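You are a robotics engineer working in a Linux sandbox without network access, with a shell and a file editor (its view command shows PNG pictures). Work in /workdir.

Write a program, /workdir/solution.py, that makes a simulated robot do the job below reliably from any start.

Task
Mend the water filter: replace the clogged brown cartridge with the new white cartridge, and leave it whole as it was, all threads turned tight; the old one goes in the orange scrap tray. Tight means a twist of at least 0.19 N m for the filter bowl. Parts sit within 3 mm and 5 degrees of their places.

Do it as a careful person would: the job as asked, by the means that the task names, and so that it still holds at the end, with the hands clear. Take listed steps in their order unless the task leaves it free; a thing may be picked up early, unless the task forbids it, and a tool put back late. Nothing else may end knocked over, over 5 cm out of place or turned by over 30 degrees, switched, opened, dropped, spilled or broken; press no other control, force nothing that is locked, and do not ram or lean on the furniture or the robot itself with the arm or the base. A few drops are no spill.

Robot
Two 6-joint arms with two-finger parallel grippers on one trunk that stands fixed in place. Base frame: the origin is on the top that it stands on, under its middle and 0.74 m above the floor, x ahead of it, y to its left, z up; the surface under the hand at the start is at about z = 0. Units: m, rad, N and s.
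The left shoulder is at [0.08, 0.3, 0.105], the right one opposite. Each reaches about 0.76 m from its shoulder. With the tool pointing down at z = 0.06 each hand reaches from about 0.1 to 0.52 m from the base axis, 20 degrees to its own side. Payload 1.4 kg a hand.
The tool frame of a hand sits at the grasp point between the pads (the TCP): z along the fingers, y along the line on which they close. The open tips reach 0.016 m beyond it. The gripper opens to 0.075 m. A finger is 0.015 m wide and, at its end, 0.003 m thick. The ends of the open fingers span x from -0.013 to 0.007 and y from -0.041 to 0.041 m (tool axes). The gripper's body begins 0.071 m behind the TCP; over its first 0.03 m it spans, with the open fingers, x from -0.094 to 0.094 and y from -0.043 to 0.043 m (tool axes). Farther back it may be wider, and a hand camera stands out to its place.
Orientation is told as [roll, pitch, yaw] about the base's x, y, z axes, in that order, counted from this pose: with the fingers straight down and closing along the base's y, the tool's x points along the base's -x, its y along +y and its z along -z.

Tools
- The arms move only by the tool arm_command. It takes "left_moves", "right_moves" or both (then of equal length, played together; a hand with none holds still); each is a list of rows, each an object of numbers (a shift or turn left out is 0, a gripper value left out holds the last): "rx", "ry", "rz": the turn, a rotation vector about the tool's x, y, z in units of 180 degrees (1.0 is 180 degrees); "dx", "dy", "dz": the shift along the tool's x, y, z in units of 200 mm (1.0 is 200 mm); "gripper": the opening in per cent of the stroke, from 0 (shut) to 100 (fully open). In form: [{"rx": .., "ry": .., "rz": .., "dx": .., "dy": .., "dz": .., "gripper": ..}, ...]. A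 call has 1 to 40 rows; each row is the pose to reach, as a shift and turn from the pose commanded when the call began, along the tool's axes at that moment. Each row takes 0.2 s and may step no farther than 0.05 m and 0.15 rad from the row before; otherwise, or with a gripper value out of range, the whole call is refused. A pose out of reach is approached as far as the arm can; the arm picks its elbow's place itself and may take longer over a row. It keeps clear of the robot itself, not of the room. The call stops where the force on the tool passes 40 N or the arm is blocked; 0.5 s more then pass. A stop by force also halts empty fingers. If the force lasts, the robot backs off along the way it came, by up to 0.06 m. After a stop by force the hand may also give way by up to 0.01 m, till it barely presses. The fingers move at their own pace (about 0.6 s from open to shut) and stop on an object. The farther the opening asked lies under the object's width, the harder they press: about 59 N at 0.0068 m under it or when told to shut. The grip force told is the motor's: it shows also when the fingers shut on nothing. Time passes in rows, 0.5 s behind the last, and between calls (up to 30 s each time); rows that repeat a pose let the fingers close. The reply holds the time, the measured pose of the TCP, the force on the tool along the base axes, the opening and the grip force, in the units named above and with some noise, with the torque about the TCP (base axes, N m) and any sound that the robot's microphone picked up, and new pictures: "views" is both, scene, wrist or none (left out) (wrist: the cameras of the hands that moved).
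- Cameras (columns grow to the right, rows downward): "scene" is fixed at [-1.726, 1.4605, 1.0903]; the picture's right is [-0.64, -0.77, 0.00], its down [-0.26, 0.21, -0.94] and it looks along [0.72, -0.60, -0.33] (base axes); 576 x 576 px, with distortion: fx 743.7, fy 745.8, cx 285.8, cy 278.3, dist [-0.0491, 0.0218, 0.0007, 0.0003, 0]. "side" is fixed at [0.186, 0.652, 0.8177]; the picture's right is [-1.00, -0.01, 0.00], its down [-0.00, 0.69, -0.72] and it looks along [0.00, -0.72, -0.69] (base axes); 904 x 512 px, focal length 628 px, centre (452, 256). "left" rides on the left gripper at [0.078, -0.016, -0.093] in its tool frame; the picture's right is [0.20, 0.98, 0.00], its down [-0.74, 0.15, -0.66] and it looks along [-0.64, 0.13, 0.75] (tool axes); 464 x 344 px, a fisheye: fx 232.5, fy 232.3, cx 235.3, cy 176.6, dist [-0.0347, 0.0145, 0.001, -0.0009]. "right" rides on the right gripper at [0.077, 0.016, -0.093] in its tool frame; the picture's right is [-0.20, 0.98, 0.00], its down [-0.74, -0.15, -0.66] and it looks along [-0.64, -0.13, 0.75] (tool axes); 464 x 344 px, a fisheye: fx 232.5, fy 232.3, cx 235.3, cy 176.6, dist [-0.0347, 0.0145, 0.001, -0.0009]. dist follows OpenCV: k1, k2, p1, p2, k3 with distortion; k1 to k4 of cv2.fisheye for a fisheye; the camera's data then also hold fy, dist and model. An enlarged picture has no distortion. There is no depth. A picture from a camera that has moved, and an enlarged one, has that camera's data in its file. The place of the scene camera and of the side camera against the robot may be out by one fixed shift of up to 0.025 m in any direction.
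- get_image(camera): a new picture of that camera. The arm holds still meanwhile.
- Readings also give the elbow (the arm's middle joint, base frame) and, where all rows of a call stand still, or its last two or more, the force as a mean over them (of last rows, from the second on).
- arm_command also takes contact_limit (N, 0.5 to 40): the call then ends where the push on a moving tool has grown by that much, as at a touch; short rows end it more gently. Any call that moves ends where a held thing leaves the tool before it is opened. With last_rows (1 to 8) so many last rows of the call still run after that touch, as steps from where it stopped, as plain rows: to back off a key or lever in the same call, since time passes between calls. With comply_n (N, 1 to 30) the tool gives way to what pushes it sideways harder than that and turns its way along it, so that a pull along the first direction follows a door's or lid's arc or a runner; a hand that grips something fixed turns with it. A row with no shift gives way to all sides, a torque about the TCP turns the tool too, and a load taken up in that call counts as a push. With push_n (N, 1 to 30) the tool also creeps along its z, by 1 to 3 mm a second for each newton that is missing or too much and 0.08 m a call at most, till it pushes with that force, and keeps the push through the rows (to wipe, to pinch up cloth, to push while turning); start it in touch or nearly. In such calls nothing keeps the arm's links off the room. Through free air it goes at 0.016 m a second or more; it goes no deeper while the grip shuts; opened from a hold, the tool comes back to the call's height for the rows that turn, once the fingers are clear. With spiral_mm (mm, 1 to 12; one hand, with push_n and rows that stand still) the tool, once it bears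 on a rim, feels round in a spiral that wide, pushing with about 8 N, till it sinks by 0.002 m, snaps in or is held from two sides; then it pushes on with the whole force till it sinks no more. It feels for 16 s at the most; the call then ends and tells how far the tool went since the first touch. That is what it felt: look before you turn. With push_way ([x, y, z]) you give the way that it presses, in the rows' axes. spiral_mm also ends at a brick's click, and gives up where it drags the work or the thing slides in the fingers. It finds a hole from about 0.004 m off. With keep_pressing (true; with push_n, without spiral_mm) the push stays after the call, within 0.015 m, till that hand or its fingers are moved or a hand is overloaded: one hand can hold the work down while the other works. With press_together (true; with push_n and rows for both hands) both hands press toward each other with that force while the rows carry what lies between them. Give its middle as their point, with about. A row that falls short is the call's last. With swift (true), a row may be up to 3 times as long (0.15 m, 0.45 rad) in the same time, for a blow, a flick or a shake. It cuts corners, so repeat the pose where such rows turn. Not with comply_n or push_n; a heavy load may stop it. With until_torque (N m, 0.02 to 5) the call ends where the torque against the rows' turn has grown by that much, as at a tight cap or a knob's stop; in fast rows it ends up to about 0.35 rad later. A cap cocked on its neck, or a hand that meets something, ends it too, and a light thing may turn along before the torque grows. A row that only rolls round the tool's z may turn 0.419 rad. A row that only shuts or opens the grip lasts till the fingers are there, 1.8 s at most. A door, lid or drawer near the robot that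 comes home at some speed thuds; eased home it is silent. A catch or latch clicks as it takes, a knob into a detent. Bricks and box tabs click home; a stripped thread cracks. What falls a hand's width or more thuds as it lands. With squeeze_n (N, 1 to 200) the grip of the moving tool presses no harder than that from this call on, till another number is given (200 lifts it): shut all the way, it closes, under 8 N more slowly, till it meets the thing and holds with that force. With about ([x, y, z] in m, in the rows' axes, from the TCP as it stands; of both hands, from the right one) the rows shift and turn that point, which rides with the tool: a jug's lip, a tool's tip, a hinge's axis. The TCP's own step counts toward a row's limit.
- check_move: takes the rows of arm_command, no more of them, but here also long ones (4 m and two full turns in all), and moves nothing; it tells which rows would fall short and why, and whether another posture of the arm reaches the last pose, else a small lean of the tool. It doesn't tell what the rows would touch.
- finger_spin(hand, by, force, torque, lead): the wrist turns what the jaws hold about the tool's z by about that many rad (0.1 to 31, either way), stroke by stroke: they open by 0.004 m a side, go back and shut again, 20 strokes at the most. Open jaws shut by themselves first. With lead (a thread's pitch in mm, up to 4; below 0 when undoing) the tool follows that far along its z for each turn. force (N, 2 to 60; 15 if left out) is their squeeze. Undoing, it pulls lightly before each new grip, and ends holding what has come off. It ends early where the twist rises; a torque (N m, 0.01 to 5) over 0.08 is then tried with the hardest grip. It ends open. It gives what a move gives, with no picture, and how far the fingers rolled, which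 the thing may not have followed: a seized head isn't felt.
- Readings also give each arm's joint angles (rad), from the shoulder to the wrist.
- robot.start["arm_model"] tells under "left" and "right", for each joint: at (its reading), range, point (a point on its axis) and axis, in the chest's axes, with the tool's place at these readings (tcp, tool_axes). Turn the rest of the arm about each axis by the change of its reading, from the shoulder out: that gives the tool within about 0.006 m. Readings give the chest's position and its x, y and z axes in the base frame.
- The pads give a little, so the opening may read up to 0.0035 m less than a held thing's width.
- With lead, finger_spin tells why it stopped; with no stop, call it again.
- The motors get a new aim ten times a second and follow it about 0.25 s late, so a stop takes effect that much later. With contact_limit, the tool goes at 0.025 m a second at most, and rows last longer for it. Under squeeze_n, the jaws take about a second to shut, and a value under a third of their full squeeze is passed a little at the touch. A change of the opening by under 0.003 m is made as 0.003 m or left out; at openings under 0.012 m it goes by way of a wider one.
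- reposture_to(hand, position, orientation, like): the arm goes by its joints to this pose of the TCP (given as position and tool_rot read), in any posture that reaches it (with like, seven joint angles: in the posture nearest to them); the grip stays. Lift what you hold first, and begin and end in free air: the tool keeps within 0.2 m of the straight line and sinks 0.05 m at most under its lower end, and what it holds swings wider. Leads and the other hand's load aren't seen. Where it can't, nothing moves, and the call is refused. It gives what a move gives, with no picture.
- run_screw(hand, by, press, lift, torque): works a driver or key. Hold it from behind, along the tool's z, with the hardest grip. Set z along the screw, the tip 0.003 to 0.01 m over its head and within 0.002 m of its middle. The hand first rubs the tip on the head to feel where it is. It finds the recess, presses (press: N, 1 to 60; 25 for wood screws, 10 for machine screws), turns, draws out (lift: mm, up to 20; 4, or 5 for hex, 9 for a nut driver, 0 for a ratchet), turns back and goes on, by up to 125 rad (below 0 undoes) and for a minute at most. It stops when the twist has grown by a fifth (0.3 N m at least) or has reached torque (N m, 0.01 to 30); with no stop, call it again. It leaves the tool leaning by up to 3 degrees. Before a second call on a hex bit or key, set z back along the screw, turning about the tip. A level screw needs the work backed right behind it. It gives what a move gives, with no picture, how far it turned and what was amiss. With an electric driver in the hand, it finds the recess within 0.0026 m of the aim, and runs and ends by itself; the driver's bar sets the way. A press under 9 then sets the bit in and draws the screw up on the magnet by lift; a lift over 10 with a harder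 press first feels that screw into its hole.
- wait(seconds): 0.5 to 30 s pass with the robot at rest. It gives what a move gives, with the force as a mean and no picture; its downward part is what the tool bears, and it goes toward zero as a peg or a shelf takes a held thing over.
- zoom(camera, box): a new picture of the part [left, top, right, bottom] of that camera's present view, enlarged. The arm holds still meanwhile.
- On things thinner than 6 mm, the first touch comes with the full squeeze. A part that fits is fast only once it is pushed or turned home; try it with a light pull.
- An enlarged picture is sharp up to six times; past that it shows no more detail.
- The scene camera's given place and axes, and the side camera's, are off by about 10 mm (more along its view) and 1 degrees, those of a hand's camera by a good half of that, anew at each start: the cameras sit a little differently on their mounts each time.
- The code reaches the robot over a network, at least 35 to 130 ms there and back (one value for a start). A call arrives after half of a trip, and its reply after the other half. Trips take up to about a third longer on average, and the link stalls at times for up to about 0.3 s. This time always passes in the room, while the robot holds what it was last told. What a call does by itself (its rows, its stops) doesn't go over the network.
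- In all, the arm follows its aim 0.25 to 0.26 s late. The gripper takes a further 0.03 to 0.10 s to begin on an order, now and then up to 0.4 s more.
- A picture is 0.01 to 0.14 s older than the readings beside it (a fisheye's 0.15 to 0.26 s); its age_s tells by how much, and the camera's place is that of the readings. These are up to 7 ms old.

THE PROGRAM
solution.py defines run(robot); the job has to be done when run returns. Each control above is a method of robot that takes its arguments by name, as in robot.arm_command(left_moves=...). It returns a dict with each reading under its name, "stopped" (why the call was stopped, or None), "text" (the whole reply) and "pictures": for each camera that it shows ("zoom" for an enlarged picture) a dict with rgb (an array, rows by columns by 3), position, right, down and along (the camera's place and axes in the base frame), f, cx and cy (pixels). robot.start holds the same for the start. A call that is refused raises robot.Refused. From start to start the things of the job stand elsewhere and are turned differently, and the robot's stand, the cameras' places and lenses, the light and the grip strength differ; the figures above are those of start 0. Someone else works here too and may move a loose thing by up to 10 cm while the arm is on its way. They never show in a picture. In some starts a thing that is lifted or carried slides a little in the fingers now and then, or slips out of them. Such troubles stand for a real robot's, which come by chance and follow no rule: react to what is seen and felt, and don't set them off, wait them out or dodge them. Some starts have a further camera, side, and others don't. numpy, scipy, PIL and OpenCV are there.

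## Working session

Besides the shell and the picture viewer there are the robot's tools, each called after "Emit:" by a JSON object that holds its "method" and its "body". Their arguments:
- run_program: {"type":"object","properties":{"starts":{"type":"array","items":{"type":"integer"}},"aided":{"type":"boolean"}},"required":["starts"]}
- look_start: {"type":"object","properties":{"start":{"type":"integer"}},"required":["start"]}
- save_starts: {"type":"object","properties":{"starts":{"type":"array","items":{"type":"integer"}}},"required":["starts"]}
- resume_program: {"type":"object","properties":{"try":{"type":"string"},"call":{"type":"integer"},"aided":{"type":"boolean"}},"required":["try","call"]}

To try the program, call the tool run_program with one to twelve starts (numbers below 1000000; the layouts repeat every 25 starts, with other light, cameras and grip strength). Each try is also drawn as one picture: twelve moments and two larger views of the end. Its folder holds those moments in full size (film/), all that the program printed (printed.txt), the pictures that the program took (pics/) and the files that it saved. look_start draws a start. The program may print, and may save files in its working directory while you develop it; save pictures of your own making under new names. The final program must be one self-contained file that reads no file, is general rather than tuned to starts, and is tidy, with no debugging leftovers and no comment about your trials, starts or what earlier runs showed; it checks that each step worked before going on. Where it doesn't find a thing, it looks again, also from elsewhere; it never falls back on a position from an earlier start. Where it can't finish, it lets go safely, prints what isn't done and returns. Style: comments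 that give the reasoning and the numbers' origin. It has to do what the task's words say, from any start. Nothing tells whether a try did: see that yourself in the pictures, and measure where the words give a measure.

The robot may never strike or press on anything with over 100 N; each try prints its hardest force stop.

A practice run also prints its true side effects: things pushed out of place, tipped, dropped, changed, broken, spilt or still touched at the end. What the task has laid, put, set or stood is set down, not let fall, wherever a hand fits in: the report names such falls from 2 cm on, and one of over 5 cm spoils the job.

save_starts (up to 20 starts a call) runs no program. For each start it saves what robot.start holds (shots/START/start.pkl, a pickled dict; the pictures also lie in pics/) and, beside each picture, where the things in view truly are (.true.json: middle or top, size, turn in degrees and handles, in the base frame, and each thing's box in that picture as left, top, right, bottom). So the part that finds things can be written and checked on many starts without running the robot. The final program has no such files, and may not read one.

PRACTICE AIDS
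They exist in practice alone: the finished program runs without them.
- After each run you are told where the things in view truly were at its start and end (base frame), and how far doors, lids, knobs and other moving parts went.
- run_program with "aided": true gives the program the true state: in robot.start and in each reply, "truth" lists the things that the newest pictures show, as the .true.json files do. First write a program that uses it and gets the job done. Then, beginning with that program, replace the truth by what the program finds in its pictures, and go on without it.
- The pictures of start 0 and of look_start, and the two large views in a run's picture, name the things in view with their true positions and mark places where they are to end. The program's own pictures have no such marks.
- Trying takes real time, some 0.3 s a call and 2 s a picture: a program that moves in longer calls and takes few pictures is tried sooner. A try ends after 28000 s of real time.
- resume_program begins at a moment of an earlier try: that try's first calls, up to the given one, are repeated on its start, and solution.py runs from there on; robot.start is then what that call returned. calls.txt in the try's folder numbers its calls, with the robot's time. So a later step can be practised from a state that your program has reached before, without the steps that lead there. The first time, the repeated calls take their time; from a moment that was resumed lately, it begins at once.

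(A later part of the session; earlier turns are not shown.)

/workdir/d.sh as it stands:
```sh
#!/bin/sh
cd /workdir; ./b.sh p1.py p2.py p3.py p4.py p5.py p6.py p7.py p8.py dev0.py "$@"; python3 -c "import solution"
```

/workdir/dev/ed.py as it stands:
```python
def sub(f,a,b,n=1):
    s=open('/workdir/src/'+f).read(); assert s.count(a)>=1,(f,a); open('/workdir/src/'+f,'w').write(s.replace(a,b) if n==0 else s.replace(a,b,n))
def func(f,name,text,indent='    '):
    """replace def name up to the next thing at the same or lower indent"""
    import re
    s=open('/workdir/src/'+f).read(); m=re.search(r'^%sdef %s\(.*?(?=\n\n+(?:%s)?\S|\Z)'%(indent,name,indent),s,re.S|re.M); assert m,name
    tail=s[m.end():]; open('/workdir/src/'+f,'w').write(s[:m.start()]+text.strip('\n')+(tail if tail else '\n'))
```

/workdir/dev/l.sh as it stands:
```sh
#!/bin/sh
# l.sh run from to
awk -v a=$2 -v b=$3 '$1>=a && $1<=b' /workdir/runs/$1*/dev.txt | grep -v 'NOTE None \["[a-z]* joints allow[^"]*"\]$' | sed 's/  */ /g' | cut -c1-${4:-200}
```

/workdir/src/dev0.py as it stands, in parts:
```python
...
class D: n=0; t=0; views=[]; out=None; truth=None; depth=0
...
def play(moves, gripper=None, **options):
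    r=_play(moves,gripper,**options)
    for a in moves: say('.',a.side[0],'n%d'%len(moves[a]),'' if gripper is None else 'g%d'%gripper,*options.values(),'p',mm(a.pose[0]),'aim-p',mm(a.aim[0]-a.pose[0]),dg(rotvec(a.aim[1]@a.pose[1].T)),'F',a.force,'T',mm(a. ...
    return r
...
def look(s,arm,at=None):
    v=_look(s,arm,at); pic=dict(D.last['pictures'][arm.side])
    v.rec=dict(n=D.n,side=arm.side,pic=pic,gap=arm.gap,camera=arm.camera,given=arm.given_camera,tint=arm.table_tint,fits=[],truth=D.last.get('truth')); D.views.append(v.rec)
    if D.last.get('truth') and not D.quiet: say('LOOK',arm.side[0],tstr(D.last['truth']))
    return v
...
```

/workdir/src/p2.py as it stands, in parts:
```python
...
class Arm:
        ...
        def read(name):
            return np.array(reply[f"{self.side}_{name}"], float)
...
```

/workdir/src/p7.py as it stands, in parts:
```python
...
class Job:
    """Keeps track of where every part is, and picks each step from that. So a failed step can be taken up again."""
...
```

View /workdir/pics/m.png

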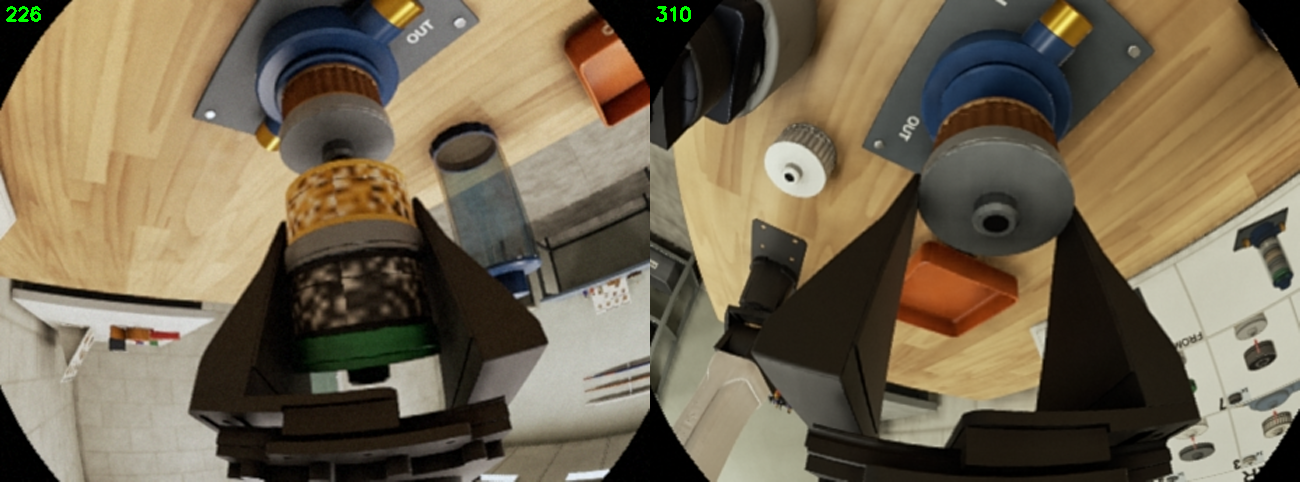

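```bash
cd /workdir && for s in 7 3; do awk '/> tighten/{on=1} on' runs/026_start$s/dev.txt | grep LOOK | sed -E 's/.*bowl\(([^)]*)\).*/\1/' | awk '{print $3,$4,$5}' | uniq | tr '\n' ';'; echo; done; dev/l.sh 026_start7 606 660 150 | grep -v "measure_load\|LOOK\|g0 30\|g7" | head -60
```

```text
113 t0 y0;113 t0 y-53;112 t0 y-132;112 t0 y144;112 t0 y112;111 t0 y94;111 t0 y69;111 t0 y-11;111 t0 y-55;110 t0 y-102;110 t0 y-141;110 t0 y-167;110 t0 y169;110 t0 y150;110 t0 y139;110 t0 y112;109 t0 y90;109 t0 y54;109 t0 y34;109 t0 y-7;109 t0 y-35;109 t0 y-74;108 t0 y-136;108 t0 y-178;108 t0 y143;107 t0 y55;107 t0 y7;

 606 744.9 fit 0.53 L0.45 at [151.2 -81.2 15.4] moved [0.1 -0.1 -0.1] lean [1.1 -1.4] <- follow
 607 747.5 . l n9 p [154.1 -84.7 139.6] aim-p [-0.6 -2.7 -4.9] [0.2 0.6 0.6] F [1. 0.5 7.5] T [80.0 -40.0 -80.0] gap 66.3
 608 747.5 fit 0.49 L0.50 at [150.9 -83.4 14.3] moved [-0.3 -2.2 -1.1] lean [1.2 -1.4] <- follow
 608 747.5 > withdraw left
 609 748.6 . l n1 p [154.7 -84.7 140.6] aim-p [-0.4 -0.0 -0.5] [0.1 0.0 0.0] F [-0.3 1.8 -2.4] T [-40.0 0.0 10.0] gap 66.3
 610 749.6 . l n1 g100 200 p [154.7 -84.5 141.0] aim-p [-0.4 -0.2 -0.9] [0.1 0.0 0.0] F [ 1.2 -5.1 2.3] T [70.0 -20.0 -10.0] gap 74.9
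 611 753.1 . l n14 p [145.6 -35.7 251.1] aim-p [-2.3 3.4 -1.6] [1.0 0.4 -0.6] F [ 0. 1.7 -3.5] T [-80.0 -40.0 40.0] gap 74.9
 612 753.1 fit 0.60 L1.10 at [155.3 -92.3 12.5] moved [-7.2 -0.5 12.5] lean [1.0 3.6] <- find
 612 753.1 STEP ['bas+whi+low+res+upp+car+str+bow'] [None, None]
 612 753.1 > tighten
 614 760.4 . l n31 p [207.7 510.1 322.5] aim-p [1.4 2.9 7.5] [1.2 -0.3 0.4] F [0.7 0.2 2.5] T [-50.0 0.0 -30.0] gap 74.9
 615 761.4 . r n1 g100 200 p [207.6 -515.3 329.8] aim-p [1.5 2.3 0.2] [-0.1 0.1 0.4] F [1.3 1. 0.6] T [-30.0 10.0 -80.0] gap 74.9
 617 768.1 . r n28 p [182.2 -106.2 236.8] aim-p [-7.6 -5.2 -0.8] [-1.7 1.4 -0.7] F [2. 1.6 1.6] T [170.0 -150.0 70.0] gap 74.9
 618 768.1 fit 0.34 L0.59 at [181.6 -93.6 10.7] moved [21.3 -19.5 10.7] lean [-3.3 -0.1] <- find
 618 768.1 fit 0.55 L1.10 at [179.8 -32.4 7.9] moved [11.8 13.6 7.9] lean [-4.6 -4.5] <- search
 618 768.1 > close_in right filter 0.0600
 619 770.0 . r n4 p [169.0 -91.8 239.2] aim-p [7.2 3.7 1.7] [0.7 -1.5 -0.7] F [1.8 0.2 2.8] T [-10.0 60.0 60.0] gap 74.9
 620 770.0 fit 0.53 L0.90 at [181.3 -29.0 11.0] moved [1.5 3.4 3.2] lean [-4.7 -4.7] <- follow
 621 771.4 . r n3 p [175.3 -85.8 243.7] aim-p [5.7 1.9 0.5] [0.4 -1.3 -0.0] F [-1. -1. -2.9] T [-40.0 80.0 0.0] gap 74.9
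 622 771.4 fit 0.54 L0.81 at [181.9 -28.7 10.6] moved [0.7 0.3 -0.4] lean [-4.8 -4.9] <- follow
 623 773.4 . r n6 p [169.1 -62.2 211.1] aim-p [3.5 1.7 1.2] [0.5 -0.5 -0.3] F [3.2 0.1 2.1] T [-50.0 60.0 50.0] gap 74.9
 624 773.4 fit 0.56 L0.78 at [178.3 -30.1 10.6] moved [-3.6 -1.4 -0.0] lean [-4.6 -5.0] <- follow
 625 774.6 . r n2 p [167.3 -63.9 211.5] aim-p [0.4 1.6 1.5] [0.5 0.3 0.3] F [0. 0.2 0.5] T [-10.0 -80.0 -20.0] gap 74.9
 626 774.6 fit 0.56 L0.77 at [177.0 -30.1 10.8] moved [-1.3 0.1 0.2] lean [-4.3 -5.1] <- follow
 627 776.2 . r n4 p [161.2 -51.7 194.9] aim-p [4.5 1.8 0.8] [0.2 -0.5 -0.3] F [ 1.5 -1.2 1.2] T [0.0 60.0 60.0] gap 74.9
 628 776.2 fit 0.51 L0.76 at [175.6 -30.1 10.3] moved [-1.4 -0.1 -0.5] lean [-4.2 -5.2] <- follow
 630 779.9 . r n1 p [161.2 -50.2 195.4] aim-p [4.6 0.5 -1.6] [-0.3 -0.7 0.0] F [ 2. -0.7 9.5] T [-320.0 310.0 110.0] gap 33.5
 631 785.9 . r n27 0.3 p [154.4 -52.5 193.1] aim-p [4.8 1.8 -0.4] [1.1 -0.4 -1.9] F [-3.2 -1.5 6.1] T [-350.0 -90.0 80.0] gap 33.5
 632 786.7 . r n1 p [153.4 -51.9 193.2] aim-p [1.0 -0.6 -0.1] [-0.1 -0.0 0.0] F [ 0. -3. 0.6] T [30.0 -10.0 0.0] gap 33.5
 634 791.2 . r n14 p [167.8 -47.8 196.8] aim-p [-2.1 -2.1 -1.5] [-0.4 0.1 2.5] F [-1.6 -0.5 -2.6] T [40.0 -50.0 -70.0] gap 53.6
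 635 791.2 fit 0.53 L0.68 at [174.5 -32.9 10.5] moved [-1.1 -2.8 0.2] lean [-4.2 -5.3] <- follow
 636 792.5 . r n3 p [160.0 -56.3 195.5] aim-p [0.0 -0.5 -0.4] [0.1 0.3 0.1] F [0.9 1.9 2.9] T [-70.0 70.0 -70.0] gap 53.3
 637 792.5 fit 0.54 L0.76 at [175.4 -30.7 11.3] moved [0.9 2.2 0.8] lean [-4.0 -5.4] <- follow
 638 793.7 . r n2 p [163.0 -54.9 195.3] aim-p [1.5 4.5 2.6] [1.1 0.3 -0.5] F [-2.8 -1. -2.1] T [-90.0 -40.0 -30.0] gap 53.6
 639 793.7 fit 0.56 L0.76 at [176.0 -30.5 11.2] moved [0.6 0.2 -0.1] lean [-4.0 -5.5] <- follow
 641 796.4 . r n1 p [163.3 -53.8 195.8] aim-p [1.4 3.6 0.1] [0.8 0.2 -0.6] F [-1.2 -1.6 1.3] T [20.0 -250.0 10.0] gap 33.8
 642 803.2 . r n27 0.3 p [151.9 -54.2 193.1] aim-p [9.4 4.2 2.1] [1.5 -1.4 -4.1] F [-6.7 -3.2 9.8] T [-600.0 -250.0 100.0] gap 33.5
 643 804.0 . r n1 p [150.8 -53.8 193.9] aim-p [1.1 -0.4 -0.8] [-0.3 0.1 -0.5] F [-0.4 3.2 1.9] T [-560.0 -70.0 -110.0] gap 33.5
 645 808.4 . r n14 p [166.3 -51.8 196.7] aim-p [-1.7 1.5 0.7] [0.3 0.2 1.5] F [-2.6 -0.6 -2.7] T [-10.0 -80.0 -70.0] gap 53.6
 646 808.4 fit 0.53 L0.72 at [173.0 -32.9 10.2] moved [-3.0 -2.4 -1.0] lean [-3.8 -5.4] <- follow
 647 809.6 . r n2 p [159.5 -56.7 195.1] aim-p [-0.4 0.8 -0.4] [-0.1 0.5 0.1] F [1.1 1.5 0.8] T [10.0 -50.0 -80.0] gap 53.6
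 648 809.6 fit 0.54 L0.76 at [174.2 -30.3 11.7] moved [1.2 2.6 1.6] lean [-3.9 -5.5] <- follow
 649 810.8 . r n2 p [160.9 -55.5 195.1] aim-p [3.9 4.8 2.1] [0.4 -0.3 -1.1] F [-1.8 -2.3 -1.7] T [-50.0 -20.0 20.0] gap 53.6
 650 810.8 fit 0.54 L0.76 at [174.5 -30.7 11.2] moved [0.3 -0.4 -0.5] lean [-4.0 -5.4] <- follow
 651 811.9 . r n2 p [161.7 -53.2 196.6] aim-p [4.0 3.1 0.3] [0.1 -0.5 -0.8] F [-0.8 -2.5 -2.1] T [0.0 30.0 60.0] gap 53.6
 652 811.9 fit 0.55 L0.73 at [175.2 -31.0 11.1] moved [0.7 -0.3 -0.1] lean [-4.0 -5.3] <- follow
 654 814.5 . r n1 p [161.8 -53.1 196.4] aim-p [4.1 3.2 -1.5] [0.0 -0.5 -0.1] F [ 2.6 -2.4 10.2] T [-340.0 230.0 90.0] gap 34.1
 655 820.5 . r n27 0.3 p [152.0 -53.8 193.8] aim-p [8.3 2.2 0.1] [1.2 -1.6 -3.1] F [-5. -2.7 8.6] T [-470.0 -130.0 140.0] gap 34.1
 656 821.3 . r n1 p [151.2 -53.4 194.6] aim-p [0.8 -0.4 -0.8] [-0.5 0.0 -0.1] F [-0.6 3.5 2.3] T [-410.0 -110.0 -100.0] gap 34.1
 658 825.8 . r n14 p [166.9 -49.2 196.9] aim-p [-1.1 -0.9 -0.5] [-0.0 -0.1 2.0] F [-1.8 -0.4 -2.5] T [20.0 -40.0 -50.0] gap 54.1
 659 825.8 fit 0.53 L0.71 at [173.9 -32.6 10.2] moved [-1.2 -1.6 -0.9] lean [-4.0 -5.4] <- follow
 660 827.0 . r n2 p [162.0 -54.7 194.9] aim-p [-1.7 -1.4 -0.8] [-0.0 0.8 0.3] F [0.3 1.1 2.1] T [-20.0 -30.0 -60.0] gap 54.1
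```

```bash
cd /workdir && python3 - <<'E'
exec(open('dev/ed.py').read())
sub('dev0.py',"'gap %.1f'%(a.gap*1000))","'gap %.1f'%(a.gap*1000),*['Y%d/%d'%(t['yaw'],t['centre'][2]*1000) for t in D.truth or [] if 'bowl' in t['name'] and 'centre' in t])")
E
cat > src/e6.py <<'E'
MAX_FAILURES=0
_turn=Job.turn; D.k=0
def turn(s,arm,seen,angle,step,**o):
    D.k+=1
    if D.k>7: raise SystemExit
    for i in range(3): st,t=_turn(s,arm,seen,angle/3,step,**o); s.look(arm)
    return st,t*3
Job.turn=turn
E
./d.sh e6.py; echo /workdir/runs/026_start7/state_612.pkl > resume.txt
```

```text
(no output)
```

Emit:
{"method": "resume_program", "body": {"try": "026_start7", "call": 612, "aided": true}}

```text
start 7: the program ran to its end; ended at 893 s after 108 calls; force stops 2, the hardest at 43 N; side effects: wf bowl is still touched; picture: runs/028_start7/film.png
truly, at the start (base frame, m): white cartridge middle [0.03, -0.14, 0.016], turned -74.0 degrees; mesh screen middle [0.165, -0.07, 0.076], turned -90.0 degrees; resin cartridge middle [0.165, -0.07, 0.093], turned -90.0 degrees; mesh screen middle [0.165, -0.07, 0.111], turned -90.0 degrees; carbon cartridge middle [0.165, -0.07, 0.128], turned -90.0 degrees; top strainer middle [0.165, -0.07, 0.146], turned -90.0 degrees; filter bowl middle [0.165, -0.07, 0.107], turned -90.0 degrees; clogged brown cartridge middle [0.165, -0.07, 0.058], turned -90.0 degrees; orange scrap tray top [0.222, -0.35, 0.004], turned -62.0 degrees; orange scrap tray middle [0.222, -0.35, 0.014], turned -62.0 degrees; filter leaflet middle [0.432, -0.135, 0.133], turned -89.0 degrees
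truly, at the end (base frame, m): white cartridge middle [0.164, -0.07, 0.058], turned -83.0 degrees; mesh screen middle [0.164, -0.07, 0.076], turned -90.0 degrees; resin cartridge middle [0.163, -0.069, 0.093], turned -89.0 degrees; mesh screen middle [0.163, -0.069, 0.111], turned -89.0 degrees; carbon cartridge middle [0.163, -0.068, 0.128], turned -88.0 degrees; top strainer middle [0.163, -0.068, 0.146], turned -88.0 degrees; filter bowl middle [0.165, -0.07, 0.111], turned 72.0 degrees; clogged brown cartridge middle [0.225, -0.35, 0.02], turned -38.0 degrees; orange scrap tray top [0.222, -0.35, 0.004], turned -62.0 degrees; filter leaflet middle [0.432, -0.135, 0.133], turned -89.0 degrees; orange scrap tray middle [0.222, -0.35, 0.014], turned -62.0 degrees
```

```bash
cd /workdir && dev/l.sh 028_start7 626 999 170 | grep " \. r" | sed 's/aim-p.*F/F/' | cut -d' ' -f2,6- | head -75
```

```text
627 n4 p [163.4 -51.5 195.5] F [ 1.1 -1. -0.1] T [-20.0 70.0 40.0] gap 74.9 Y0/113
629 n1 g0 30 p [161.5 -50.3 195.3] F [-3.1 -4.3 -0.1] T [310.0 -260.0 -50.0] gap 33.5 Y0/113
630 n1 p [161.6 -50.4 195.1] F [-1.1 -2.3 4.4] T [140.0 -160.0 -50.0] gap 33.3 Y0/113
631 n9 0.3 p [159.7 -51.8 196.9] F [-1.4 -4.2 10.7] T [-20.0 -40.0 140.0] gap 33.3 Y-28/113
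633 n9 0.3 p [158.1 -52.0 194.8] F [-2.8 -5. 8.3] T [-240.0 -130.0 100.0] gap 33.3 Y-56/113
635 n9 0.3 p [154.5 -52.9 193.4] F [-3.8 -2.8 4.9] T [-400.0 -80.0 120.0] gap 33.3 Y-86/112
637 n1 p [153.8 -52.4 193.8] F [1. 1.1 0.2] T [-30.0 -90.0 10.0] gap 33.3 Y-86/112
638 n1 g72 200 p [154.0 -52.5 194.2] F [-1. 2.5 1.8] T [10.0 0.0 0.0] gap 54.3 Y-86/112
639 n14 p [168.5 -48.1 196.7] F [-1.9 0.2 -1.6] T [0.0 -30.0 -50.0] gap 54.3 Y-76/113
641 n3 p [161.8 -56.5 195.7] F [0.5 2. 4.4] T [10.0 -10.0 -60.0] gap 54.3 Y-75/113
643 n2 p [162.7 -55.1 195.8] F [-1.7 -2. -2.4] T [-30.0 -50.0 30.0] gap 54.3 Y-75/113
645 n1 g0 30 p [163.5 -54.8 196.2] F [-3.7 -2.5 0.5] T [180.0 -320.0 -50.0] gap 34.1 Y-75/113
646 n1 p [163.8 -54.9 195.9] F [-2.8 -1.3 1.4] T [60.0 -420.0 -80.0] gap 34.1 Y-75/113
647 n9 0.3 p [158.6 -55.9 197.4] F [-1.2 -5. 9.8] T [40.0 -10.0 110.0] gap 34.1 Y-104/112
649 n9 0.3 p [155.1 -55.2 194.8] F [-4.5 -5.9 7.2] T [-170.0 -170.0 90.0] gap 34.1 Y-133/112
651 n9 0.3 p [150.6 -54.6 193.2] F [-4.6 -3. 9.3] T [-450.0 70.0 80.0] gap 34.1 Y-162/112
653 n1 p [149.6 -54.1 193.6] F [-1.9 3.8 2.6] T [-220.0 -40.0 -90.0] gap 34.1 Y-162/112
654 n1 g72 200 p [148.8 -54.5 192.8] F [-1.3 -3.3 -0.1] T [50.0 -10.0 10.0] gap 54.1 Y-162/112
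655 n14 p [166.1 -52.0 195.8] F [-2.3 -0.5 -2.9] T [20.0 -30.0 -50.0] gap 54.1 Y-151/112
657 n2 p [161.4 -53.8 195.2] F [0.7 1.1 1.4] T [10.0 20.0 -70.0] gap 53.8 Y-151/112
659 n1 g0 30 p [163.0 -54.6 195.2] F [-2.3 -0.5 1.4] T [110.0 -10.0 -110.0] gap 33.8 Y-151/112
660 n1 p [161.8 -54.6 195.1] F [1.6 0.9 7.2] T [-280.0 240.0 10.0] gap 33.8 Y-151/112
661 n9 0.3 p [157.2 -55.2 197.2] F [ 3.7 -2.5 11.1] T [-220.0 410.0 70.0] gap 33.8 Y-180/112
663 n9 0.3 p [152.6 -54.3 195.1] F [-0.4 -5.2 6.6] T [-110.0 30.0 130.0] gap 33.8 Y151/112
665 n9 0.3 p [149.6 -53.8 192.4] F [-0.9 -2.7 4.1] T [-260.0 -70.0 130.0] gap 33.8 Y123/112
667 n1 p [148.7 -53.8 192.8] F [-0.4 2.9 -1. ] T [20.0 -140.0 -30.0] gap 33.8 Y122/112
668 n1 g72 200 p [148.0 -54.6 192.6] F [1.3 1.8 3. ] T [10.0 0.0 -20.0] gap 53.8 Y122/112
669 n14 p [161.0 -53.8 195.2] F [-0.7 1.8 -1.5] T [80.0 0.0 -80.0] gap 53.8 Y162/112
671 n1 g0 30 p [162.3 -54.2 195.3] F [ 0.9 0.9 -0.3] T [-50.0 90.0 -40.0] gap 34.1 Y161/112
672 n1 p [162.2 -54.3 195.0] F [3.1 2.1 7.4] T [-300.0 230.0 20.0] gap 34.1 Y161/112
673 n9 0.3 p [157.3 -55.1 196.4] F [ 1. -3.9 8.8] T [-100.0 240.0 120.0] gap 34.1 Y131/112
675 n9 0.3 p [153.1 -53.8 193.7] F [-1.1 -5.7 6.2] T [120.0 40.0 110.0] gap 33.8 Y101/111
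677 n9 0.3 p [150.8 -53.6 191.7] F [-3.7 -4.3 9.9] T [-130.0 40.0 110.0] gap 33.8 Y72/111
679 n1 p [150.3 -54.0 192.1] F [-3.6 2.8 5.5] T [-330.0 -190.0 -70.0] gap 33.8 Y72/111
680 n1 g72 200 p [149.9 -51.7 192.2] F [-1.7 0.9 4.3] T [-130.0 0.0 -40.0] gap 53.8 Y72/111
681 n14 p [163.1 -55.6 194.9] F [-1.6 -0.1 -0.9] T [-10.0 20.0 -60.0] gap 53.8 Y139/112
683 n1 g0 30 p [162.4 -55.4 195.0] F [3.1 3.1 4.5] T [-400.0 440.0 10.0] gap 34.1 Y139/112
684 n1 p [162.2 -55.3 194.7] F [3.5 2. 8.2] T [-390.0 290.0 30.0] gap 34.1 Y139/112
685 n9 0.3 p [156.9 -55.6 195.1] F [ 1.3 -5.9 9.5] T [70.0 330.0 80.0] gap 34.3 Y107/112
687 n9 0.3 p [151.8 -54.7 193.5] F [-1.3 -6. 9.9] T [-210.0 -50.0 80.0] gap 34.3 Y79/111
689 n9 0.3 p [148.9 -54.1 191.4] F [-4.9 -5.1 9.7] T [-380.0 -160.0 110.0] gap 34.1 Y51/111
691 n1 p [147.4 -54.2 191.9] F [-1. 3.3 6.5] T [-360.0 160.0 -70.0] gap 34.1 Y51/111
692 n1 g72 200 p [149.1 -57.4 192.1] F [-0.5 -0.4 5.9] T [10.0 70.0 40.0] gap 53.8 Y50/111
693 n14 p [161.7 -52.6 195.1] F [-1.1 0.5 -1.4] T [-60.0 40.0 -80.0] gap 54.1 Y93/111
695 n1 g0 30 p [162.0 -53.6 194.9] F [-1.3 -1.4 -0.2] T [120.0 -150.0 -100.0] gap 33.5 Y93/111
696 n1 p [162.7 -53.9 194.7] F [-1.1 0.6 2.5] T [-20.0 -180.0 -100.0] gap 33.5 Y93/111
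697 n9 0.3 p [157.3 -54.0 195.9] F [ 0.6 -4.9 6.4] T [10.0 0.0 120.0] gap 33.5 Y63/111
699 n9 0.3 p [153.3 -53.6 193.9] F [-2.1 -5.3 5. ] T [-60.0 -280.0 90.0] gap 33.5 Y35/111
701 n9 0.3 p [150.8 -53.6 191.8] F [-2.5 -2.9 6.6] T [-520.0 -270.0 120.0] gap 33.5 Y6/111
703 n1 p [149.0 -53.5 191.9] F [0. 4.9 3.1] T [-400.0 30.0 -90.0] gap 33.5 Y6/111
704 n1 g72 200 p [148.9 -55.0 192.3] F [0.4 2.6 4.3] T [-90.0 40.0 -20.0] gap 53.6 Y6/111
705 n14 p [163.3 -52.6 194.9] F [-1.6 -0.2 -0.5] T [0.0 50.0 -90.0] gap 53.3 Y82/111
707 n1 g0 30 p [161.4 -54.0 194.9] F [2.9 4.3 3.4] T [-210.0 220.0 20.0] gap 34.1 Y82/111
708 n1 p [161.9 -54.0 194.5] F [-1.3 -0.9 3.7] T [110.0 30.0 -130.0] gap 34.1 Y82/111
709 n9 0.3 p [157.0 -54.2 195.1] F [ 2.1 -4.6 10.5] T [80.0 90.0 60.0] gap 34.1 Y53/111
711 n9 0.3 p [154.4 -54.3 193.5] F [-3.1 -6. 8.7] T [-280.0 -250.0 110.0] gap 34.1 Y25/111
713 n9 0.3 p [151.0 -54.0 191.4] F [-5.8 -3.1 12.5] T [-760.0 -220.0 120.0] gap 34.1 Y-3/111
715 n1 p [150.2 -54.1 192.0] F [-2.1 3.6 6.3] T [-530.0 -20.0 -80.0] gap 34.1 Y-3/111
716 n1 g72 200 p [149.5 -50.3 192.5] F [-0.2 -1.2 2.5] T [-70.0 -10.0 0.0] gap 54.1 Y-3/111
717 n14 p [160.8 -54.4 194.1] F [-1.1 -0.9 4.3] T [-100.0 140.0 -20.0] gap 54.1 Y73/111
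719 n1 g0 30 p [162.0 -53.1 194.6] F [-2.6 -1.2 1.4] T [130.0 -40.0 -110.0] gap 34.1 Y72/111
720 n1 p [161.5 -53.2 194.3] F [ 1.7 -0.3 10. ] T [-310.0 60.0 -10.0] gap 34.1 Y72/111
```

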